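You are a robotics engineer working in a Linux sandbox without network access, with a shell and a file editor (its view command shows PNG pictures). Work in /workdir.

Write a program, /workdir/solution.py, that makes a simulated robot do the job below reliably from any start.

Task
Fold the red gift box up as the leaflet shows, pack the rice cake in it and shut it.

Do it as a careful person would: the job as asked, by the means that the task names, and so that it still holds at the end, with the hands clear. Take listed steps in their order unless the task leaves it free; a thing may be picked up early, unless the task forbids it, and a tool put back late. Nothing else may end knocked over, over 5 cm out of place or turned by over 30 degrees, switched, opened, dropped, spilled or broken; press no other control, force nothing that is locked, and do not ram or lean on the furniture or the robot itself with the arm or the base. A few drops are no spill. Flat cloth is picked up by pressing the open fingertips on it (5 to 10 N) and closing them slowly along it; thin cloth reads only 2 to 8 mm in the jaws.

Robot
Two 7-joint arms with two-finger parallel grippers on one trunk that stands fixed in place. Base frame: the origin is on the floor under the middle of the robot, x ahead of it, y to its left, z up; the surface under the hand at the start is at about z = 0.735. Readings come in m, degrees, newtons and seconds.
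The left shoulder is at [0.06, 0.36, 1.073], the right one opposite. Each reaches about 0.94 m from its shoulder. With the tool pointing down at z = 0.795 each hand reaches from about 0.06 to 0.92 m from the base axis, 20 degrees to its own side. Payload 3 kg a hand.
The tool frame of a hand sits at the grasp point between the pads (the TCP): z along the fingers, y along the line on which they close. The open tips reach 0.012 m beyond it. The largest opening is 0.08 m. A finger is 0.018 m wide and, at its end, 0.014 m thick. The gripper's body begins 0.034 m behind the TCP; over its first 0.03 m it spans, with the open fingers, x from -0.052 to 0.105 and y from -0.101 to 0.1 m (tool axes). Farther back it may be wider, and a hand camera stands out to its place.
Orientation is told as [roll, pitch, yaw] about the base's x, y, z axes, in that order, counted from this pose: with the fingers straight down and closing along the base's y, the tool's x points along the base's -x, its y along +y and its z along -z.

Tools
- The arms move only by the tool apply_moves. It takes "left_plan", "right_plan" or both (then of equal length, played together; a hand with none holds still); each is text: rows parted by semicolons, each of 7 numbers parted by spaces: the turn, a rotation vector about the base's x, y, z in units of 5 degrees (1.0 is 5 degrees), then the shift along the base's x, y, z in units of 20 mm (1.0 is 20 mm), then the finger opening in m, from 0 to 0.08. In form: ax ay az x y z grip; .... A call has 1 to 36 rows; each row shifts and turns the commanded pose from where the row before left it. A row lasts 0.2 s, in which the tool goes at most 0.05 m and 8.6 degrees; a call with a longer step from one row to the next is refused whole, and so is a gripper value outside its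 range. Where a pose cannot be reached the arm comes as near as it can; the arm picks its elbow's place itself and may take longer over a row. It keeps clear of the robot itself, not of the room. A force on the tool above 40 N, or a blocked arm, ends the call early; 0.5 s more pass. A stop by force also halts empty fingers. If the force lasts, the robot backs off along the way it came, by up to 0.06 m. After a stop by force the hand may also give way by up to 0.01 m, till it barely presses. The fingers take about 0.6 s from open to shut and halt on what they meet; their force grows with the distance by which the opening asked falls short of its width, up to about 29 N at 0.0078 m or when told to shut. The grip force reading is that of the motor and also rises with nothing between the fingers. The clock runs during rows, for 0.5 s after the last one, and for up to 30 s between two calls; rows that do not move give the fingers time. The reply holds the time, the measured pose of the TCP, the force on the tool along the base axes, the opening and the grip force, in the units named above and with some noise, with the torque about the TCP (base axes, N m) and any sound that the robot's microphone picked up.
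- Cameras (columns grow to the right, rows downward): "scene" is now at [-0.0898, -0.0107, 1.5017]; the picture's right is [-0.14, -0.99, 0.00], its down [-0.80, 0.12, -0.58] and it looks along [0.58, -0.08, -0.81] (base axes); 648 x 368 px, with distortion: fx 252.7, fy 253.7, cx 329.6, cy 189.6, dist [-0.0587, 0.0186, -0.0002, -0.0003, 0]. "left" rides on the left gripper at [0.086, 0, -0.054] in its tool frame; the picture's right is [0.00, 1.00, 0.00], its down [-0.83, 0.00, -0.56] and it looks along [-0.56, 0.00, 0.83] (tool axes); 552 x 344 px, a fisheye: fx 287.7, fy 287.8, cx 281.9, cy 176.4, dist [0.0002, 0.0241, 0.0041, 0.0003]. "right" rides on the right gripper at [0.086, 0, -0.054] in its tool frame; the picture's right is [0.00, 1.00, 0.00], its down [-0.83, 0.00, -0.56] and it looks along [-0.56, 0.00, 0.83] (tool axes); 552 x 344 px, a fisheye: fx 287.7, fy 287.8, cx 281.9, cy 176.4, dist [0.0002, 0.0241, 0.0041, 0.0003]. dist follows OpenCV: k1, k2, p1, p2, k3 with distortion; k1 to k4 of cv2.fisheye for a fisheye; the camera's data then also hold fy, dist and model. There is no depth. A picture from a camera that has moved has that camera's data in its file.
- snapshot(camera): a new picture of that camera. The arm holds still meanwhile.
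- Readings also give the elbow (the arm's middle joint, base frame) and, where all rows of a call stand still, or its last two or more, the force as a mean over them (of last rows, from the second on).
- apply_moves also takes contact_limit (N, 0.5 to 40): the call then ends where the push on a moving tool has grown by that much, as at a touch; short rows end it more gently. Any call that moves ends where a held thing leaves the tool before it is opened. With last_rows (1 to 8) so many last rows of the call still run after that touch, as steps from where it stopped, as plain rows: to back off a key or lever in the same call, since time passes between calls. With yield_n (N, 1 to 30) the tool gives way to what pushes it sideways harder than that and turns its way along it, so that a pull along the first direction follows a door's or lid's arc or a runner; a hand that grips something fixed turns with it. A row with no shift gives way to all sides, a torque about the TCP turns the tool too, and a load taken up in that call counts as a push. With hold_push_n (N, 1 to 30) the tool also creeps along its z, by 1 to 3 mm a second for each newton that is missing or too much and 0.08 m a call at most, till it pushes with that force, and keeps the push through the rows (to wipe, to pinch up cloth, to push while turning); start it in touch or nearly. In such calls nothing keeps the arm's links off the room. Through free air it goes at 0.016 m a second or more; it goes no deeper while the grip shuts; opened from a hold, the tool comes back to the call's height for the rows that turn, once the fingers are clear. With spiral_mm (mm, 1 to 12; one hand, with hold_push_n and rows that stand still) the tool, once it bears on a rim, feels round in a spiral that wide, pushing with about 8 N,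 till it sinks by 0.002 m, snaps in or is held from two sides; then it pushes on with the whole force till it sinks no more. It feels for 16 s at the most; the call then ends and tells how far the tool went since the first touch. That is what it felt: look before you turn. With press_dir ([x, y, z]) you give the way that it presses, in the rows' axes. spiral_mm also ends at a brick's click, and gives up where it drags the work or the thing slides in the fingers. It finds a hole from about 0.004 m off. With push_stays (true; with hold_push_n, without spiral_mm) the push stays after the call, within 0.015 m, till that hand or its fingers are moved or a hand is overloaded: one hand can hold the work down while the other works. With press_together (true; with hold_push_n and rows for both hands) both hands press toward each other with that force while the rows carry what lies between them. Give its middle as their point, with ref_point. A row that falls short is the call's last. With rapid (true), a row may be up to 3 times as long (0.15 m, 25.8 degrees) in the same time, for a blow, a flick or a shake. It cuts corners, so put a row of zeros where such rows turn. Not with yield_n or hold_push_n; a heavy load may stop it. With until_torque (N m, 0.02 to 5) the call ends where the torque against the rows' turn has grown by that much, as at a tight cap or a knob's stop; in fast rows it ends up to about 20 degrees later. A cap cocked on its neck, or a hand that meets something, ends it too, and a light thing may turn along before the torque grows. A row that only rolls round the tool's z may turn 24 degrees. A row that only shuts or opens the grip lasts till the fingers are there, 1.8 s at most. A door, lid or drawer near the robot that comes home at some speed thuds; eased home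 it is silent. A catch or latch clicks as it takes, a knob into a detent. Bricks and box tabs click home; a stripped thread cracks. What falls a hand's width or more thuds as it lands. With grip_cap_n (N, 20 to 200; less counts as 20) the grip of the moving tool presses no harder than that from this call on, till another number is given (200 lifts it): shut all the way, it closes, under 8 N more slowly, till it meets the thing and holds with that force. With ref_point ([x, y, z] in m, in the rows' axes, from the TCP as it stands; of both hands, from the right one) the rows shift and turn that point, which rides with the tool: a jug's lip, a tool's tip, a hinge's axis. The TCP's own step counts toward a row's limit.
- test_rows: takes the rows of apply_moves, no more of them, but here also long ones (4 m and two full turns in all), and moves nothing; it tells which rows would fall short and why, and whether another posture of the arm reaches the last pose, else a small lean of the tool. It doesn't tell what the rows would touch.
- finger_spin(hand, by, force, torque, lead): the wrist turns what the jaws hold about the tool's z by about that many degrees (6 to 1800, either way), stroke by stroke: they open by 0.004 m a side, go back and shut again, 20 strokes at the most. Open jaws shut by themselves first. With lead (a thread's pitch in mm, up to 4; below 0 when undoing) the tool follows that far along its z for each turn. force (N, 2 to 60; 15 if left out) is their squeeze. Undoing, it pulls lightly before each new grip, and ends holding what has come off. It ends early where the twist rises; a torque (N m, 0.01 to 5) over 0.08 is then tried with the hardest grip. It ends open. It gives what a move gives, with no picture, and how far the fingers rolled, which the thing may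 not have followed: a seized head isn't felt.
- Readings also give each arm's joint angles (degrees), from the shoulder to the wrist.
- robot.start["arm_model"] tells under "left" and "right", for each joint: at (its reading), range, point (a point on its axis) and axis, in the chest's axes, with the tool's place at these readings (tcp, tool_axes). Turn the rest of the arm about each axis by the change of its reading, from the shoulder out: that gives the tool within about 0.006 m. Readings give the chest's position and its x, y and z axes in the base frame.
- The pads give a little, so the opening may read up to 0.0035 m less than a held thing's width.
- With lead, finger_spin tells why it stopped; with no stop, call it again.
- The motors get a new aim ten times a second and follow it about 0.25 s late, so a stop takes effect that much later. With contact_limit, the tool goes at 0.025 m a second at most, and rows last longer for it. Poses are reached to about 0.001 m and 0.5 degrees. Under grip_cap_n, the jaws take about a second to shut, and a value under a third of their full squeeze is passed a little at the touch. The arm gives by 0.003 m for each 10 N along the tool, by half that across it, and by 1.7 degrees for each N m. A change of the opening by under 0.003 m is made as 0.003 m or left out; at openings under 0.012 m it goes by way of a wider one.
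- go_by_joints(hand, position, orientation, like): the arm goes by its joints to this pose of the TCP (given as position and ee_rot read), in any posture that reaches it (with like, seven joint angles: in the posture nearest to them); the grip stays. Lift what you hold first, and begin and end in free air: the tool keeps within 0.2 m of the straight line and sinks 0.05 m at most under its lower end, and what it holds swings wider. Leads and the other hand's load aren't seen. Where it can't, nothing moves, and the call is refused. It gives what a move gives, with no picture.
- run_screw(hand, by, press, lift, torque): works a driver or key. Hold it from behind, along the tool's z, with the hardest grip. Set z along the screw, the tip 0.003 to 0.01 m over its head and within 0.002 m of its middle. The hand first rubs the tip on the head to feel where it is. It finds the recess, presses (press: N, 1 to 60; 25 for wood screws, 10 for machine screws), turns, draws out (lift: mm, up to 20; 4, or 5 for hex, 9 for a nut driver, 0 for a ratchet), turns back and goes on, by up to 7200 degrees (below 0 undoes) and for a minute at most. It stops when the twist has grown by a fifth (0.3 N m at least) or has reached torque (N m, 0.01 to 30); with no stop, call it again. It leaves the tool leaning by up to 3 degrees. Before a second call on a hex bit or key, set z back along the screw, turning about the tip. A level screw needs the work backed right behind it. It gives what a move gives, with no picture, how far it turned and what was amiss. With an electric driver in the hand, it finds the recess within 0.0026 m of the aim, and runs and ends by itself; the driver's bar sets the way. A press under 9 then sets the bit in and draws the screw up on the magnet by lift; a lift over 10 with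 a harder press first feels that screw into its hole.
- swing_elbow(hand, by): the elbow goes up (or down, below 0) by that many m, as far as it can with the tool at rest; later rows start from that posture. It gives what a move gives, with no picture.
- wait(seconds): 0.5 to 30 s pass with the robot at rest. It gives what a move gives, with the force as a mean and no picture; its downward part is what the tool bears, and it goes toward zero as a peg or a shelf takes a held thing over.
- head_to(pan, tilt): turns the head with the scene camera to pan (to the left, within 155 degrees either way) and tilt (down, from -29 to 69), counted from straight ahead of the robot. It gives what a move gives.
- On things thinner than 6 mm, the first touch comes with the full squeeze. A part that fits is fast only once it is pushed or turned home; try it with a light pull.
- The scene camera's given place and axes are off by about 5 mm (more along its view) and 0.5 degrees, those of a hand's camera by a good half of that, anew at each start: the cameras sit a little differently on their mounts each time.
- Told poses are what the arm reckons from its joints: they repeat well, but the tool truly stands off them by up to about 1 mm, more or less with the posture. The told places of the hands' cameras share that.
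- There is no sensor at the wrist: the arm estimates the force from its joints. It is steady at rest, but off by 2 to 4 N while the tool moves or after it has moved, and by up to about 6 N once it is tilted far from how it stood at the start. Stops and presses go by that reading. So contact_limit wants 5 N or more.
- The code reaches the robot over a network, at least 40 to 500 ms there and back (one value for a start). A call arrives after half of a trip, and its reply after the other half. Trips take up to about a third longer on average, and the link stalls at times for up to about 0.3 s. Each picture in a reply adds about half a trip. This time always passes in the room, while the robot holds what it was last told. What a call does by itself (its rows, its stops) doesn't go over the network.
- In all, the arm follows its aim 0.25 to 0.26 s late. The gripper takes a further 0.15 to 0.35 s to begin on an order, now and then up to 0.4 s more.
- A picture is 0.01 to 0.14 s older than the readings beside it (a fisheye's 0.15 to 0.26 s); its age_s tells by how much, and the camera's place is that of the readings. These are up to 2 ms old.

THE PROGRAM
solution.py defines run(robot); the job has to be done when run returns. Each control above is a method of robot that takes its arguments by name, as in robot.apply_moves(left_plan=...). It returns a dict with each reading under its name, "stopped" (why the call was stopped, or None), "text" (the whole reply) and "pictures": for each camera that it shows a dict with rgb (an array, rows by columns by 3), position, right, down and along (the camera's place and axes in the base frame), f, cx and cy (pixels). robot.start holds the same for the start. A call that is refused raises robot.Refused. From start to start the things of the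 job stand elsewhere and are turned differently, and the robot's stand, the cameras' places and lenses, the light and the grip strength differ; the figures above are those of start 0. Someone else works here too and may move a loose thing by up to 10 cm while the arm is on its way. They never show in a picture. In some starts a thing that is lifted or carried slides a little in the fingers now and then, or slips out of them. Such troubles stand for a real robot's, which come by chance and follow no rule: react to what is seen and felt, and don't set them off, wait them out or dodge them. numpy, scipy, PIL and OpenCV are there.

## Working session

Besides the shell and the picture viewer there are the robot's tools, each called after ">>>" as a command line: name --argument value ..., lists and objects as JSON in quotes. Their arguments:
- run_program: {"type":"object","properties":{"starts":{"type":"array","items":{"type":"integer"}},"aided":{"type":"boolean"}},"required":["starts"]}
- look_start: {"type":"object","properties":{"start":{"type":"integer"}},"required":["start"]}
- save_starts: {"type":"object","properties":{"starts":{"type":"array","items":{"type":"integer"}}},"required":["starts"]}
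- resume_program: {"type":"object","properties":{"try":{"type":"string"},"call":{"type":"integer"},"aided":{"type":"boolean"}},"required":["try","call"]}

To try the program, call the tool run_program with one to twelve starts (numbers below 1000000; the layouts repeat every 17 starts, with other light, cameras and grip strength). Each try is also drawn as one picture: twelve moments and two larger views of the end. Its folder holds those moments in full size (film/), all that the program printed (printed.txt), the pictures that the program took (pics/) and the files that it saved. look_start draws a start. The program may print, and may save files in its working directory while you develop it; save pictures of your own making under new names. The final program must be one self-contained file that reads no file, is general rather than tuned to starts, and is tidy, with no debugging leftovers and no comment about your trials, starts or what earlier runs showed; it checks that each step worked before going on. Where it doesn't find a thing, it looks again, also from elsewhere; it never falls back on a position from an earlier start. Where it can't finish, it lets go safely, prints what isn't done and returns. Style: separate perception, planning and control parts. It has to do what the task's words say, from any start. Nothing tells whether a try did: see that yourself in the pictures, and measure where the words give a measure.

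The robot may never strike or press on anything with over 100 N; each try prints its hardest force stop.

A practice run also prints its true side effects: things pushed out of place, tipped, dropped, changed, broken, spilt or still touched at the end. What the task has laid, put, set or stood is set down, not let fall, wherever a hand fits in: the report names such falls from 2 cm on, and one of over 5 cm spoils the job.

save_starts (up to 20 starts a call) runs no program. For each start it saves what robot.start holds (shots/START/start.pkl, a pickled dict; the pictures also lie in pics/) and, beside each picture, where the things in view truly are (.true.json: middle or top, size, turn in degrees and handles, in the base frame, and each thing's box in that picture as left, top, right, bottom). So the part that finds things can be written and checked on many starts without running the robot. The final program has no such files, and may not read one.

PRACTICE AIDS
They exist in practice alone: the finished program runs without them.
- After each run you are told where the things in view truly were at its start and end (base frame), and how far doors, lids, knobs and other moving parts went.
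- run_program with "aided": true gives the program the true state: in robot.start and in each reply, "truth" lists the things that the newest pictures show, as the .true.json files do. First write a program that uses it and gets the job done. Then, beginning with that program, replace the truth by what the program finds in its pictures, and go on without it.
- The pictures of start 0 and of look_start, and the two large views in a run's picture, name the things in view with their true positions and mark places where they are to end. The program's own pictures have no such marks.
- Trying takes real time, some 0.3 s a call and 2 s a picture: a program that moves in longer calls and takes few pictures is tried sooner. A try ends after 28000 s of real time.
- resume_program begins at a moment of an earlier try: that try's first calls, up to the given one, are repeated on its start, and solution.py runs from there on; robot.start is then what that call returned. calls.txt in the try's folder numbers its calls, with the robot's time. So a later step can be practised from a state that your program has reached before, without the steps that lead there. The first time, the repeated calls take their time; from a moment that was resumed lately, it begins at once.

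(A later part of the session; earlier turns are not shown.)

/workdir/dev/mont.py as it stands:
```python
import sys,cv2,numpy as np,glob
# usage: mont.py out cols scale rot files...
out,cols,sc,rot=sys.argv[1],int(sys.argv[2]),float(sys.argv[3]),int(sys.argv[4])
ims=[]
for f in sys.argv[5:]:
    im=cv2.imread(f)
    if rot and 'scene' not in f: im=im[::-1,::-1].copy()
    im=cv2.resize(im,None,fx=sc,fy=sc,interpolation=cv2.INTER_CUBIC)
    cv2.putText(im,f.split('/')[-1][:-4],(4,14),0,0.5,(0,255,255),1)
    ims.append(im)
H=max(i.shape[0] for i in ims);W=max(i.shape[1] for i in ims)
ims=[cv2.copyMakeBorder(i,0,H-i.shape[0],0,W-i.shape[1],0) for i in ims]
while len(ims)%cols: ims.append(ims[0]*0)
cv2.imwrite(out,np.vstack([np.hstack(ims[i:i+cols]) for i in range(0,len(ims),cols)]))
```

```bash
cd /workdir; cat dev/model.py; cat dev/real.py dev/build.py dev/r1.py; ls /tmp/st_*; ls runs
```

```text
"""Rough offline model (own measurements) of the blank and two floating hands, with the robot's call interface."""
import numpy as np, mujoco, pickle, json, cv2, copy
from scipy.spatial.transform import Rotation as Rot
from scipy.spatial import ConvexHull
import sys; sys.path.insert(0,'/workdir/dev')
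from kin import Arm
R0=np.diag([-1.,1,-1])
def V(a): return ' '.join('%.6f'%v for v in np.ravel(a))
def prism(poly,z0,z1): return [(x,y,z) for x,y in poly for z in (z0,z1)]
def rectp(u0,u1,v0,v1): return [(u0,v0),(u1,v0),(u1,v1),(u0,v1)]
def panels():
    P={'floor':(None,None,None,rectp(-46.5,46.5,-98.3,98.3),0)}
    P['F']=('floor',(-46.5,0),(0,1),rectp(-105,-46.5,-95,95),190)
    P['B']=('floor',(46.5,0),(0,-1),rectp(46.5,105.3,-95,95),190)
    P['Lid']=('B',(105.3,0),(0,-1),rectp(105.3,195.1,-87,87),174)
    t=[(195.1,82),(225,82),(234,80),(241,75),(245.5,67),(247,59)]
    P['T']=('Lid',(195.1,0),(0,-1),t+[(u,-v) for u,v in t],164)
    for n,s in (('l',1),('r',-1)):
        ear=[(49.5,95),(49.5,132),(52.5,135),(86.5,135),(102.2,111),(102.5,95)]
        P[n+'fe']=('F',(-76,95*s),(s,0),[(-u,v*s) for u,v in ear],55)
        P[n+'be']=('B',(76,95*s),(s,0),[(u,v*s) for u,v in ear],55)
        P[n+'w']=('Lid',(150,87*s),(s,0),[(u,v*s) for u,v in [(108,87),(110,99),(116,110),(125,120),(136,128),(148,134),(170,134),(187,87)]],79)
        P[n+'o']=('floor',(0,98.3*s),(s,0),[(u,v*s) for u,v in [(-46,98.3),(46,98.3),(47.3,157.4),(-47.3,157.4)]],93)
        P[n+'t']=(n+'o',(0,157.4*s),(s,0),rectp(-45.5,45.5,157.4*s,164.2*s),86)
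        P[n+'i']=(n+'t',(0,164.2*s),(s,0),[(u,v*s) for u,v in [(-43,164.2),(43,164.2),(40.5,221.5),(-40.5,221.5)]],86)
    return P
LONG={'F':'front wall','B':'back wall','Lid':'lid','T':'tuck flap'}
for n,w in (('l','left'),('r','right')):
    LONG.update({n+'fe':w+' front ear',n+'be':w+' back ear',n+'w':w+' lid wing',n+'o':w+' outer wall',n+'t':w+' wall top',n+'i':w+' inner wall'})
def cyl(r,z0,z1,n=12): return [(r*np.cos(a),r*np.sin(a),z) for a in np.arange(n)*2*np.pi/n for z in (z0,z1)]
def boxv(x,y,z): return [(a,b,c) for a in x for b in y for c in z]
HAND={'body':boxv((-17,17),(-97,97),(-34,))+boxv((-20,20),(-101,101),(-39,))+boxv((-21,21),(-97,97),(-95,))+cyl(32,-93,-107),
      'black':boxv((-52,-28),(-17,17),(-48,-88)),
      'cam':[(96+a*0.83-c*0.56*0,b,-60+c) for a,b,c in boxv((-12,12),(-11,11),(-13,15))],
      'stalk':boxv((25,),(-4.5,4.5),(-86,-95))+boxv((88,),(-4.5,4.5),(-60,-69)),
      'l7':cyl(44,-107,-250)}
def finger(s):
    tip=[(x,y*s,z) for x,z in [(-9,-6),(9,-6),(-9,8.5),(9,8.5),(-8,11),(8,11),(-5.5,12.2),(5.5,12.2)] for y in (1.2,14 if z<9 else 13)]
    sh=boxv((-9,9),(7*s,14*s),(-5,))+boxv((-10.5,10.5),(11*s,26*s),(-25,-34))
    return {'tip':tip,'shank':sh,'pad':boxv((-8.5,8.5),(0,6*s),(-6,11.6))}
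class Refused(Exception): pass
class Model:
    Refused=Refused
    def __init__(s,start=0,mu=0.45,my=1.5,seed=0,noise=0.0,arms=True,imp="0.95 0.99",heavy=3,ref=0.005):
        s.rng=np.random.default_rng(seed); s.noise=noise; s.use_arms=arms
        D=pickle.load(open('/workdir/shots/%d/start.pkl'%start,'rb')); th={}
        for c in ('scene','left','right'):
            for t in json.load(open('/workdir/shots/%d/pics/000_%s.true.json'%(start,c)))['things']: th[t['name']]=t
        b=th['red gift box']; s.O=np.array([*b['centre'][:2],0.744]); s.yaw=b['yaw']+90; ck=th['rice cake']
        s.P=P=panels(); s.mesh={}
        def mesh(n,v): s.mesh[n]=np.array(v,float)/1000; return n
        def body(n):
            par,piv,ax,poly,w=P[n]; o=np.array(piv if piv else (0,0),float); po=np.array(P[par][1] if par and P[par][1] else (0,0),float)
            mesh(n,prism(np.array(poly)-o,-1.4,1.4))
            if par: x='<body gravcomp="GC" name="%s" pos="%s 0"><joint name="%s" axis="%s 0" range="-140 140" armature="2e-6" damping="%g" frictionloss="%g"/>'%(n,V((o-po)/1000),n,V(ax),w*2e-5,w*my*1e-3*0.06)
            else: x='<body gravcomp="GC" name="floor" pos="%s" euler="0 0 %g"><freejoint/>'%(V(s.O+[0,0,0.0014]),s.yaw)
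            x+='<geom name="%s" type="mesh" mesh="%s" density="DENS" contype="1" conaffinity="7"/>'%(n,n)
            return x+''.join(body(k) for k in P if P[k][0]==n)+'</body>'
        X=body('floor'); act=''; eq=''
        for h in ('left','right'):
            c=h[0].upper()
            X+='<body name="%s" gravcomp="1"><inertial pos="0 0 0" mass="2" diaginertia=".02 .02 .02"/>'%h
            for i,a in enumerate(np.eye(3)):
                X+='<joint name="%s%d" type="slide" axis="%s" damping="130"/>'%(c,i,V(a)); act+='<position joint="%s%d" kp="3000"/>'%(c,i)
            for i,a in enumerate(np.eye(3)[::-1]):
                X+='<joint name="%s%d" axis="%s" damping="1.6"/>'%(c,i+3,V(a)); act+='<position joint="%s%d" kp="34"/>'%(c,i+3)
            X+='<body name="%stool" quat="0 0 1 0" gravcomp="1">'%c
            for k,v in HAND.items(): X+='<geom name="%s" type="mesh" mesh="%s" mass="0.001" contype="2" conaffinity="4"/>'%(c+k,mesh(c+k,v))
            for sg,nm in ((1,'+'),(-1,'-')):
                X+='<body name="%sf%s" gravcomp="1"><joint name="%sf%s" type="slide" axis="0 %d 0" range="0 0.04" damping="40" armature="0.2"/>'%(c,nm,c,nm,sg)
                for k,v in finger(sg).items(): X+='<geom name="%s" type="mesh" mesh="%s" mass="0.01" contype="2" conaffinity="4" condim="4"/>'%(c+k+nm,mesh(c+k+nm,v))
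                X+='</body>'
            X+='</body></body>'; act+='<position joint="%sf+" kp="15000" forcerange="-64 64"/>'%c; eq+='<joint joint1="%sf+" joint2="%sf-" solref="0.004 1" solimp="0.99 0.999 0.001"/>'%(c,c)
        st={'board':boxv((-125,495),(-275,275),(-9,0)),'table':boxv((-165,560),(-700,600),(-40,-9)),'leaf':boxv((267,271),(-210,210),(0,))+boxv((458,462),(-210,210),(265,))}
        X+='<body name="env" pos="%s" euler="0 0 %g">'%(V(s.O),s.yaw)+''.join('<geom name="%s" type="mesh" mesh="%s" contype="4" conaffinity="0"/>'%(k,mesh(k,v)) for k,v in st.items())+'</body>'
        cake=[(x,23*k*np.cos(a),20.5*k*np.sin(a)) for x,k in ((-71,.55),(-62,1),(62,1),(71,.55)) for a in (np.arange(12)+.5)*np.pi/6]
        X+='<body name="cake" pos="%s" euler="0 0 %g"><freejoint/><geom name="cake" type="mesh" mesh="%s" mass="0.2" contype="5" conaffinity="7"/></body>'%(V(np.array(ck['centre'])+[0,0,.002]),ck['yaw'],mesh('cake',cake))
        xml='<mujoco><option timestep="0.002" integrator="implicitfast" cone="elliptic" impratio="10"/><default><geom friction="%g 0.003 0.0001" solref="0.004 1" solimp="%s 0.001"/><joint solreflimit="0.004 1" solreffriction="0.004 1" solimpfriction="0.99 0.999 0.001"/></default><asset>%s</asset><worldbody>%s</worldbody><equality>%s</equality><actuator>%s</actuator></mujoco>'%(mu,imp,''.join('<mesh name="%s" vertex="%s"/>'%(k,V(v)) for k,v in s.mesh.items()),X,eq,act)
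        xml=xml.replace('GC',str(1-1/heavy)).replace('DENS',str(165*heavy)).replace('0.0001" solref="0.004 1"','0.0001" solref="%g 1"'%ref)
        import re
        for k,v in s.mesh.items():
            if k in('floor','F','B','Lid','lo','ro','lt','rt','board','table') or 'pad' in k:
                xml=xml.replace('type="mesh" mesh="%s"'%k,'type="box" pos="%s" size="%s"'%(V((v.max(0)+v.min(0))/2),V(np.ptp(v,axis=0)/2)))
        s.m=m=mujoco.MjModel.from_xml_string(xml); s.d=d=mujoco.MjData(m)
        s.names=[k for k in P if k!='floor']; s.jid=np.array([m.joint(k).id for k in s.names]); s.qa=m.jnt_qposadr[s.jid]
        s.My=np.array([P[k][4] for k in s.names])*my*1e-3; s.mx=np.zeros(len(s.names)); s.mn=s.mx.copy(); s.creep=s.mx.copy(); s.latched=set()
        s.cmd={}; s.gap={}; s.arm={}; s.q={}; s.off={}; s.aim={}
        for i,h in enumerate(('left','right')):
            s.cmd[h]=(np.array(D[h+'_position']),Rot.from_euler('xyz',D[h+'_ee_rot'],degrees=True).as_matrix()); s.gap[h]=0.08; s.off[h]=np.zeros(3)
            c=s.coords(h,*s.cmd[h],np.zeros(6)); a=m.jnt_qposadr[m.joint(h[0].upper()+'0').id]; d.qpos[a:a+6]=c; d.qpos[a+6:a+8]=0.04
            d.ctrl[7*i:7*i+7]=[*c,0.04]; s.arm[h]=Arm(h); s.q[h]=np.radians(D[h+'_joint angles'])
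        s.gn=[m.geom(i).name for i in range(m.ngeom)]; s.log={}; s.frames=[]; s.heard=[]; s.notes=[]
        s.tris={k:(v,ConvexHull(v).simplices) for k,v in s.mesh.items()}
        s.advance(0.5); s.start=s.reply(None); s.start['arm_model']=D['arm_model']; s.start['chest position']=D['chest position']; s.start['chest axes']=D['chest axes']
    def coords(s,h,p,R,prev):
        e=Rot.from_matrix(R).as_euler('ZYX'); e[0]+=np.round((prev[3]-e[0])/2/np.pi)*2*np.pi
        return np.r_[p+s.off[h],e]
    def creases(s,dt):
        th=np.degrees(s.d.qpos[s.qa]); s.mx=np.maximum(s.mx,th); s.mn=np.minimum(s.mn,th)
        rest=np.clip(0.52*(s.mx-11),0,None)+np.clip(0.52*(s.mn+11),None,0)+s.creep
        s.creep+=np.where((rest<68)&(s.mx>11),(th-rest)*dt/150,0); rest=np.minimum(rest,68)
        span=np.maximum(np.maximum(s.mx-rest,rest-s.mn*(s.mn<-11)-1e3*(s.mn>=-11)),13)
        k=s.My/np.radians(span)
        for n in 'lr':
            ix=[s.names.index(n+c) for c in 'oti']
            if n not in s.latched and abs(th[ix[0]]-90)<10 and th[ix[1]]+th[ix[2]]>177: s.latched.add(n); s.heard.append('click')
            if n in s.latched: rest[ix]=90; k[ix]=3
        for w in 'FB': s.m.dof_frictionloss[s.m.joint(w).dofadr[0]]=(0.017+0.15*len(s.latched))
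        s.m.qpos_spring[s.qa]=np.radians(rest); s.m.jnt_stiffness[s.jid]=k
    def force(s,h):
        i=0 if h=='left' else 7; a=s.m.jnt_qposadr[s.m.joint(h[0].upper()+'0').id]; v=s.m.jnt_dofadr[s.m.joint(h[0].upper()+'0').id]
        return s.d.qfrc_constraint[v:v+3].copy()
    def advance(s,t,path=None,limit=None):
        d=s.d; f6=np.zeros(6); n=int(round(t/0.02)); f0={h:s.force(h) for h in s.cmd}
        for j in range(n):
            if path:
                for i,h in enumerate(('left','right')):
                    if h in path:
                        a,b,g=path[h]; d.ctrl[7*i:7*i+6]=a+(b-a)*(j+1)/n; s.gap[h]=g
            for i,h in enumerate(('left','right')):
                g=s.gap[h]/2 if s.gap[h]>0 else -0.005; d.ctrl[7*i+6]+=np.clip(g-d.ctrl[7*i+6],-0.0013,0.0013)
            s.creases(0.02); mujoco.mj_step(s.m,d,10)
            tot={}
            for k in range(d.ncon):
                a,b=sorted((s.gn[d.contact.geom1[k]].replace('pad','tip'),s.gn[d.contact.geom2[k]].replace('pad','tip')))
                if 'board' in (a,b) and (a in s.P or b in s.P or 'cake' in (a,b)) or (a,b)==('cake','table'): continue
                mujoco.mj_contactForce(s.m,d,k,f6); tot[a+'/'+b]=tot.get(a+'/'+b,0)+f6[0]
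            for k,v in tot.items(): s.log[k]=max(s.log.get(k,0),v)
            for h in s.cmd:
                f=s.force(h)
                if path and np.linalg.norm(f)>40 and np.linalg.norm(f0[h])<=40: return 'force on the tool passed its limit (%s hand)'%h
                if path and limit and h in path and np.linalg.norm(f-f0[h])>limit: return 'contact (%s hand)'%h
    def pose(s,h):
        b=s.d.body(h); return b.xpos-s.off[h],b.xmat.reshape(3,3).copy()
    def capsules(s,h):
        p,R,P,A=s.arm[h].fk(s.q[h]); w=P[4]; top=p-R[:,2]*0.207
        return [(P[0],P[2],.07),(P[2],P[3],.07),(P[3],P[3]+(w-P[3])*.45,.065),(P[3]+(w-P[3])*.45+A[5]*.05,w+A[5]*.07,.045),(w-A[5]*.0,w+A[5]*.08,.052),(w,top,.052),(top-R[:,2]*.01,p-R[:,2]*.14,.046)]
    def track(s):
        for h in s.cmd:
            if not s.use_arms: continue
            a=s.arm[h]; p,R=s.cmd[h]; q=s.q[h]
            _,_,P,A=a.fk(q); J=np.vstack([np.cross(A,p-P).T,A.T]); nv=np.linalg.svd(J)[2][-1]
            x=(q-a.rng.mean(1))/(np.ptp(a.rng,axis=1)/2); g=-np.sign(x)*np.abs(x)**7*0.5; g[2]-=0.05*q[2]
            q,e=a.ik(p,R@R0,np.clip(q+nv*np.clip(nv@g,-.06,.06),*a.rng.T),30); s.q[h]=q
            if e>1e-3: s.log['!reach'+h[0]]=max(s.log.get('!reach'+h[0],0),e*1000)
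            mg=np.degrees(np.minimum(q-a.rng[:,0],a.rng[:,1]-q))
            if mg.min()<3: s.log['!q%d%s'%(mg.argmin()+1,h[0])]=1
        G=[[s.m.geom(c+k).id for k in ['body','black','cam','l7','shank+','shank-']] for c in 'LR']
        if np.linalg.norm(s.cmd['left'][0]-s.cmd['right'][0])<0.45:
            dist,i,j=min((mujoco.mj_geomDistance(s.m,s.d,i,j,0.03,None),i,j) for i in G[0] for j in G[1])
            if dist<0.012 and dist!=0: k='!'+s.gn[i]+'/'+s.gn[j]; s.log[k]=min(s.log.get(k,99),dist*1000)
        if s.use_arms:
            t=np.linspace(0,1,7)[:,None]; S=[]
            for h in s.cmd:
                C=s.capsules(h); S.append((np.vstack([a+(b-a)*t for a,b,r in C]),np.repeat([r for a,b,r in C],7)))
            dist=(np.linalg.norm(S[0][0][:,None]-S[1][0][None],axis=2)-S[0][1][:,None]-S[1][1][None]).min()
            if dist<0.015: s.log['!arms']=min(s.log.get('!arms',99),dist*1000)
            B=Rot.from_euler('z',s.yaw,degrees=True).as_matrix()
            for h,(pts,r) in zip('lr',S):
                L=(pts-s.O)@B; e=np.clip((L[:,0]-.267)*.585+L[:,2]*.811,0,.327)
                dd=np.sqrt((L[:,0]-.267-e*.585)**2+(L[:,2]-e*.811)**2+np.clip(np.abs(L[:,1])-.21,0,None)**2)-r
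                if dd.min()<0.012: s.log['!leaf'+h]=min(s.log.get('!leaf'+h,99),dd.min()*1000)
    def apply_moves(s,left_plan=None,right_plan=None,contact_limit=None,**kw):
        s.log={}; s.heard=[]; rows={h:[np.array(r.split(),float) for r in p.split(';')] for h,p in (('left',left_plan),('right',right_plan)) if p}
        n=len(next(iter(rows.values()))); assert n<=36 and all(len(r)==n for r in rows.values()); stop=None; k3=3 if kw.get('rapid') else 1
        for h in rows:
            for r in rows[h]:
                if np.linalg.norm(r[:3])*5>8.6*k3 or np.linalg.norm(r[3:6])*20>50*k3 or not 0<=r[6]<=0.08: raise Refused('step too long %s'%r)
        for k in range(n):
            path={}; T=0.2
            for h in rows:
                r=rows[h][k]; i=0 if h=='left' else 7; p,R=s.cmd[h]
                s.cmd[h]=(p+r[3:6]*.02,Rot.from_rotvec(r[:3]*5,degrees=True).as_matrix()@R)
                if s.noise: w=min(1,np.linalg.norm(r[3:6])*20/60); s.off[h]=s.off[h]*np.sqrt(1-w)+np.sqrt(w)*s.rng.normal(0,s.noise/1000,3)
                path[h]=(s.d.ctrl[i:i+6].copy(),s.coords(h,*s.cmd[h],s.d.ctrl[i:i+6]),r[6])
                if contact_limit: T=max(T,np.linalg.norm(r[3:6])*.02/.025)
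            if all(np.abs(rows[h][k][:6]).max()<1e-6 for h in rows): T=max([T]+[abs(rows[h][k][6]-s.gap[h])/.13+.1 for h in rows])
            stop=s.advance(T,path,contact_limit)
            if stop:
                stop='stopped in row %d: %s'%(k+1,stop)
                for h in rows:
                    i=0 if h=='left' else 7; s.cmd[h]=s.pose(h); s.d.ctrl[i:i+6]=s.coords(h,*s.cmd[h],s.d.ctrl[i:i+6])
                break
            s.track()
            if s.film: s.frames.append(s.shapes())
        s.advance(0.3); s.d.time+=0.5
        return s.reply(stop)
    film=False
    def wait(s,seconds): s.log={}; s.advance(seconds); return s.reply(None)
    def snapshot(s,camera): s.log={}; s.d.time+=0.1; r=s.reply(None); r['pictures']={camera:{'rgb':np.zeros((4,4,3),np.uint8)}}; return r
    def head_to(s,**k): s.d.time+=1; return s.reply(None)
    def reply(s,stop):
        r={'stopped':stop,'time_s':s.d.time,'pictures':{}}
        for i,h in enumerate(('left','right')):
            p,R=s.pose(h); a=s.m.jnt_qposadr[s.m.joint(h[0].upper()+'f+').id]
            r.update({h+'_position':p.tolist(),h+'_ee_rot':Rot.from_matrix(R).as_euler('xyz',degrees=True).tolist(),h+'_force':s.force(h).tolist(),h+'_finger_gap':float(s.d.qpos[a:a+2].sum()),h+'_grip_force':abs(s.d.actuator_force[7*i+6])/2,h+'_joint angles':np.degrees(s.q[h]).tolist()})
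        T=[]
        for b,n,o in (('floor','red gift box',-90),('cake','rice cake',0)):
            M=s.d.body(b).xmat.reshape(3,3); T.append({'name':n,'centre':s.d.body(b).xpos.tolist(),'yaw':np.degrees(np.arctan2(M[1,0],M[0,0]))+o,'tilt':round(np.degrees(np.arccos(min(1,M[2,2]))))})
        r['truth']=T+[{'name':'red gift box '+LONG[k],'now':np.degrees(s.d.qpos[a])} for k,a in zip(s.names,s.qa)]
        r['text']='model: '+' '.join('%s=%.0f'%kv for kv in sorted(s.log.items()) if kv[1]>0.3 or kv[0][0]=='!')+(' heard: a click' if s.heard else '')
        return r
    def shapes(s):
        out=[]
        for k,(v,tr) in s.tris.items():
            b=s.d.body(s.m.geom(k).bodyid[0]); out.append((k,v@b.xmat.reshape(3,3).T+b.xpos,tr))
        return out
    def view(s,shapes,az,el,c=(0,0,.06),W=420,H=330,scale=800):
        a,e=np.radians([az+s.yaw,el]); f=np.array([np.cos(a)*np.cos(e),np.sin(a)*np.cos(e),-np.sin(e)]); r=np.array([np.sin(a),-np.cos(a),0]); dn=np.cross(f,r)
        C=s.d.body('floor').xpos+Rot.from_euler('z',s.yaw,degrees=True).apply(c); im=np.full((H,W,3),235,np.uint8); zb=np.full((H,W),9.,np.float32); idb=np.zeros((H,W),np.int16)
        for gi,(k,v,tr) in enumerate(shapes):
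            col=(60,60,220) if k in s.P else (60,170,60) if k=='cake' else (140,190,220) if k=='board' else (90,110,150) if k=='table' else (240,240,240) if k=='leaf' else (70,70,70) if k[1:4] in('pad','tip','bla','cam','sta') else (240,200,170) if k[0]=='L' else (170,230,240)
            if k[1:] in('fe','be','w','i') or k=='T': col=(110,120,250)
            q=(v-C)@np.array([r,dn,f]).T; px=q[:,:2]*scale+[W/2,H/2]
            for t in tr:
                n=np.cross(q[t[1]]-q[t[0]],q[t[2]]-q[t[0]]); n/=np.linalg.norm(n)+1e-15
                if n@(q[t[0]]-q.mean(0))<0: n=-n
                if n[2]>-0.01: continue
                x0,y0=np.clip(np.floor(px[t].min(0)).astype(int),0,[W,H]); x1,y1=np.clip(np.ceil(px[t].max(0)).astype(int)+1,0,[W,H])
                if x1<=x0 or y1<=y0: continue
                mk=np.zeros((y1-y0,x1-x0),np.uint8); cv2.fillConvexPoly(mk,np.round((px[t]-[x0,y0])*16).astype(np.int32),1,shift=4)
                z=q[t[0],2]-(n[0]*(np.arange(x0,x1)[None]-px[t[0],0])+n[1]*(np.arange(y0,y1)[:,None]-px[t[0],1]))/scale/n[2]; z=np.clip(z,q[t,2].min(),q[t,2].max())
                mk=(mk>0)&(z<zb[y0:y1,x0:x1]); zb[y0:y1,x0:x1][mk]=z[mk]; idb[y0:y1,x0:x1][mk]=gi+1
                im[y0:y1,x0:x1][mk]=np.array(col)*(0.55+0.45*abs(n@[.3,.6,.74]))
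        im[1:,1:][(idb[1:,1:]!=idb[:-1,1:])|(idb[1:,1:]!=idb[1:,:-1])]=30
        return im
    def state(s): return copy.deepcopy({k:getattr(s,k) for k in('d','mx','mn','creep','latched','cmd','gap','q','off')})
    def restore(s,st):
        for k,v in copy.deepcopy(st).items(): setattr(s,k,v)

# ---- development driver ----
import json
np.set_printoptions(precision=0,suppress=True,linewidth=200)
LONG={'F':'front wall','B':'back wall','Lid':'lid','T':'tuck flap'}
for n,w in (('l','left'),('r','right')):
    LONG.update({n+'fe':w+' front ear',n+'be':w+' back ear',n+'w':w+' lid wing',n+'o':w+' outer wall',n+'t':w+' wall top',n+'i':w+' inner wall'})
SH={'red gift box '+v:k for k,v in LONG.items()}
class Spy:
    def __init__(s,robot):
        s.robot=robot; s.start=robot.start; s.Refused=robot.Refused; s.n=RESUME['n'] if RESUME else 0; s.things={}; s.notes=[]; s.see(robot.start); s.last=robot.start
    def see(s,r):
        for t in r.get('truth',[]): s.things[t['name']]=t
    def __getattr__(s,name):
        def call(**k):
            r=getattr(s.robot,name)(**k); s.n+=1; s.see(r); s.last=r
            for l in r['text'].split('\n'):
                key=l.split(':')[0]
                if not(key.startswith(('left_','right_','chest','head','time_s','stopped','stops so')) or 'allow a turn' in key): s.notes.append(l[:230])
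            open('log.jsonl','a').write(json.dumps({'n':s.n,'call':name,**{k:v for k,v in r.items() if k not in('pictures','arm_model')}},default=lambda a:a.tolist())+'\n')
            return r
        return call
    def frame(s):
        b=s.things['red gift box']; return Frame((b['centre'][0]*1000,b['centre'][1]*1000,744),b['yaw']+90)
    def line(s,f):
        g=s.frame(); A={SH[k]:t['now'] for k,t in s.things.items() if k in SH}
        return 'd%s y%.0f t%d | %s'%(f.from_base(g.origin)[:2],g.yaw-f.yaw,s.things['red gift box']['tilt'],' '.join('%s=%.0f'%(k,A[k]) for k in LONG if abs(A.get(k,0))>2.5))
class T:
    def __init__(s,robot):
        s.r=Spy(robot); s.a=Arms(s.r)
        if RESUME:
            s.f=Frame(*RESUME['f']); s.f0=Frame(*RESUME['f0']); s.a.aim={h:Pose(np.array(p),np.array(R),g) for h,(p,R,g) in RESUME['aim'].items()}
        else: s.f0=s.f=s.r.frame()
    def now(s,f): return {h:s.a.aimed(f,h) for h in HANDS}
    def loc(s): s.f=s.r.frame(); s.keep()
    def keep(s):
        open('state.jsonl','a').write(json.dumps({'n':s.r.n,'f':[s.f.origin,s.f.yaw],'f0':[s.f0.origin,s.f0.yaw],'aim':s.a.aim},default=lambda a:a.tolist())+'\n')
    def save(s,n): pass
    def sheet(s,*a): pass
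    def snap(s,*cams):
        for c in cams or ('scene','left','right'): s.r.snapshot(camera=c)
        s.keep()
    def do(s,plan,*args,side=1,film=None,views=None,each=False,**kw):
        f=s.f.mirrored(side); beats=plan(s.now(f),*args) if 'now' in plan.__code__.co_varnames[:1] else plan(*args)
        cuts=list(range(len(beats)+1)) if each is True else [0,*(each or []),len(beats)]
        for i,j in zip(cuts,cuts[1:]):
            err=''; s.r.notes=[]
            try: s.a.play(f,beats[i:j],**kw)
            except Trouble as e: err=' TROUBLE '+str(e)[:200]
            R=s.a.reply
            print('%d %s.%d t=%.0f %s | %s %s%s'%(s.r.n,plan.__name__,j-1,R['time_s'],s.r.line(s.f),' '.join('%s%s g%.0f'%(h[0],np.array(R[h+'_force'])@s.f.axes,R[h+'_finger_gap']*1000) for h in HANDS),' '.join(s.r.notes),err)); s.keep()
            if err and 'held thing' not in err: s.snap(); raise SystemExit
def run(robot):
    try: script(T(robot))
    except SystemExit: pass
"""build.py exp.py [run call]: solution.py = src + driver + experiment"""
import sys,os,json
s=''.join(open('/workdir/src/'+f).read() for f in sorted(os.listdir('/workdir/src')) if f.endswith('.py'))
if len(sys.argv)>1:
    R=None
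    if len(sys.argv)>2: R=[r for r in map(json.loads,open(sys.argv[2]+'/state.jsonl')) if r['n']==int(sys.argv[3])][-1]
    s+='\nRESUME=%r\n'%R+open('/workdir/dev/real.py').read()+open(sys.argv[1]).read()
compile(s,'s','exec'); open('/workdir/solution.py','w').write(s)
def script(t):
    t.do(slide_forward,40); t.loc()
    t.do(ease_back_crease,each=[5,6,7]); t.do(fold_front_wall,each=[3]); t.loc(); t.snap(); t.do(fold_back_wall,each=[5,6,8]); t.loc(); t.snap()
    t.do(take_front_wall,62,70); t.loc(); t.snap(); t.do(carry,45,0,0); t.loc()
    t.do(fold_ear,1,62,45,each=[4]); t.snap('right'); t.do(fold_ear,-1,62,35,each=[4]); t.snap()
    t.do(raise_side,each=[3,6]); t.snap()
    t.do(roll_side,62,each=[3,4,5,8]); t.snap()
/tmp/st_ears_1.pkl
/tmp/st_grip_1.pkl
/tmp/st_latched_1.pkl
/tmp/st_lid_1.pkl
/tmp/st_side_1.pkl
/tmp/st_sides_1.pkl
/tmp/st_walls_1.pkl
002_start1
003_start1
004_start1
005_start2
006_start2
007_start2
008_start2
009_start1
010_start1
011_start1
012_start1
013_start1
014_start16
015_start16
016_start16
017_start16
018_start1
019_start1
020_start1
021_start1
022_start1
023_start1
024_start1
025_start1
026_start1
```

View /workdir/start0/pics/000_scene.png

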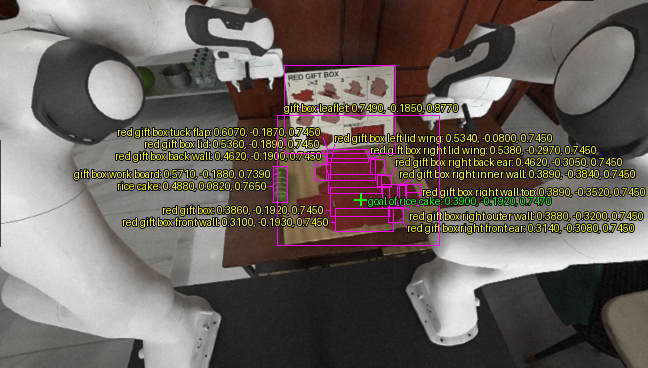

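```bash
cd /workdir; ls runs/018_start1 runs/018_start1/pics runs/022_start1/pics; cat runs/018_start1/printed.txt | cut -c1-220
```

```text
runs/018_start1:
calls.txt
film
film.png
log.jsonl
pics
printed.txt
solution.py
state.jsonl

runs/018_start1/pics:
000_left.json
000_left.png
000_right.json
000_right.png
000_scene.json
000_scene.png
012_scene.json
012_scene.png
013_left.json
013_left.png
014_right.json
014_right.png
021_scene.json
021_scene.png
022_left.json
022_left.png
023_right.json
023_right.png
025_scene.json
025_scene.png
026_left.json
026_left.png
027_right.json
027_right.png
032_right.json
032_right.png
036_scene.json
036_scene.png
037_left.json
037_left.png
038_right.json
038_right.png
043_scene.json
043_scene.png
044_left.json
044_left.png
045_right.json
045_right.png
053_scene.json
053_scene.png
054_left.json
054_left.png
055_right.json
055_right.png

runs/022_start1/pics:
062_left.json
062_left.png
066_scene.json
066_scene.png
068_scene.json
068_scene.png
069_left.json
069_left.png
070_right.json
070_right.png
1 slide_forward.4 t=6 d[-45.   0.] y0 t0 |  | l[-1.  0. -0.] g5 r[-0. -2.  2.] g5 
2 ease_back_crease.4 t=12 d[4. 1.] y0 t3 | B=3 | l[-4.  1. -2.] g24 r[ 3. -3. 19.] g76 
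3 ease_back_crease.5 t=14 d[20.  1.] y-1 t48 | F=6 B=48 | l[-3.  0. -0.] g24 r[ 3. -3. 19.] g76 
4 ease_back_crease.6 t=16 d[4. 1.] y0 t2 |  | l[ 1. -0. -0.] g24 r[ 3. -2. 19.] g76 
5 ease_back_crease.8 t=18 d[3. 1.] y0 t0 | B=11 | l[-1.  0. -1.] g24 r[-4. -1. 27.] g76 
6 fold_front_wall.2 t=22 d[7. 1.] y-1 t0 | F=125 B=11 | l[-3. -2.  3.] g24 r[ 1. -1. 26.] g76 
7 fold_front_wall.3 t=24 d[7. 1.] y-1 t0 | F=63 B=11 | l[ 0. -0. -0.] g24 r[ 1. -1. 25.] g76 
11 fold_back_wall.4 t=31 d[0. 0.] y0 t0 | F=63 B=11 | l[-1.  4. 25.] g46 r[ 2. -1.  1.] g76 
12 fold_back_wall.5 t=33 d[-6. -0.] y-1 t0 | F=63 B=22 Lid=4 | l[-2.  5. 26.] g46 r[ 5. -1.  4.] g76 
13 fold_back_wall.7 t=36 d[-5. -0.] y-1 t0 | F=63 B=134 Lid=8 T=3 | l[-3.  4. 26.] g46 r[ 3. -2.  1.] g76 
14 fold_back_wall.8 t=38 d[-4. -0.] y-1 t0 | F=63 B=65 | l[-2.  4. 25.] g46 r[ 2. -0.  2.] g76 
18 take_front_wall.2 t=43 d[-1. -0.] y0 t0 | F=62 B=64 | l[ 0. -0.  1.] g3 r[ 1. -1.  1.] g76 
22 carry.0 t=45 d[45. -1.] y0 t0 | F=62 B=63 | l[-1.  1. -1.] g3 r[ 1. -2.  1.] g76 
23 fold_ear.3 t=49 d[1. 1.] y1 t0 | F=62 B=56 rbe=137 | l[1. 2. 0.] g3 r[ 1. -3.  2.] g40 
24 fold_ear.5 t=51 d[0. 0.] y0 t0 | F=62 B=56 rbe=69 | l[1. 0. 0.] g3 r[ 1. -3.  1.] g40 
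26 fold_ear.3 t=56 d[-1. -0.] y0 t0 | F=62 B=56 rfe=141 rbe=69 | l[-1.  1.  1.] g3 r[ 4. -3.  1.] g40 
27 fold_ear.5 t=58 d[0. 0.] y0 t0 | F=62 B=56 rfe=72 rbe=69 | l[-1.  1.  1.] g3 r[ 3. -2.  1.] g40 
31 raise_side.2 t=62 d[-1.  1.] y0 t6 | F=57 B=56 lo=3 rfe=72 rbe=69 | l[-1. -1. -0.] g3 r[ 2. -1.  1.] g44 
32 raise_side.5 t=65 d[-0.  1.] y0 t0 | F=62 B=56 rfe=103 rbe=100 ro=96 rt=11 ri=9 | l[-2.  2.  0.] g3 r[ 1. -1.  2.] g44 
33 raise_side.6 t=66 d[0. 0.] y0 t0 | F=62 B=56 rfe=72 rbe=69 ro=46 | l[-1.  1.  1.] g3 r[ 4. -1.  0.] g44 
37 roll_side.2 t=70 d[-0.  1.] y0 t0 | F=87 B=56 rfe=89 rbe=87 ro=86 rt=4 ri=4 | l[-0.  0.  1.] g3 r[ 1. -2.  1.] g52 
38 roll_side.3 t=73 d[1. 0.] y0 t0 | F=87 B=56 rfe=90 rbe=90 ro=90 rt=82 ri=12 | l[-1.  2.  1.] g3 r[ 4. -3.  3.] g52 
39 roll_side.4 t=74 d[ 0. -1.] y0 t0 | F=86 B=56 rfe=89 rbe=89 ro=90 rt=87 ri=53 | l[-1. -1.  1.] g3 r[0. 0. 4.] g53 
40 roll_side.7 t=77 d[0. 0.] y0 t0 | F=87 B=56 rfe=90 rbe=90 ro=90 rt=69 ri=111 | l[ 0.  2. -0.] g3 r[ 4. -2.  1.] g9 
41 roll_side.9 t=78 d[0. 0.] y0 t0 | F=86 B=56 rfe=82 rbe=69 ro=48 rt=46 ri=59 | l[ 0.  2. -0.] g3 r[2. 1. 1.] g26 
```

```bash
cd /workdir; python3 dev/mont.py dev/a.png 3 1 0 runs/018_start1/pics/0{12,13,14,21,22,23,36,37,38,43,44,45}_*.png; python3 -c "
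import cv2; print(cv2.imread('/workdir/dev/a.png').shape)"
```

```text
(1472, 1944, 3)
```

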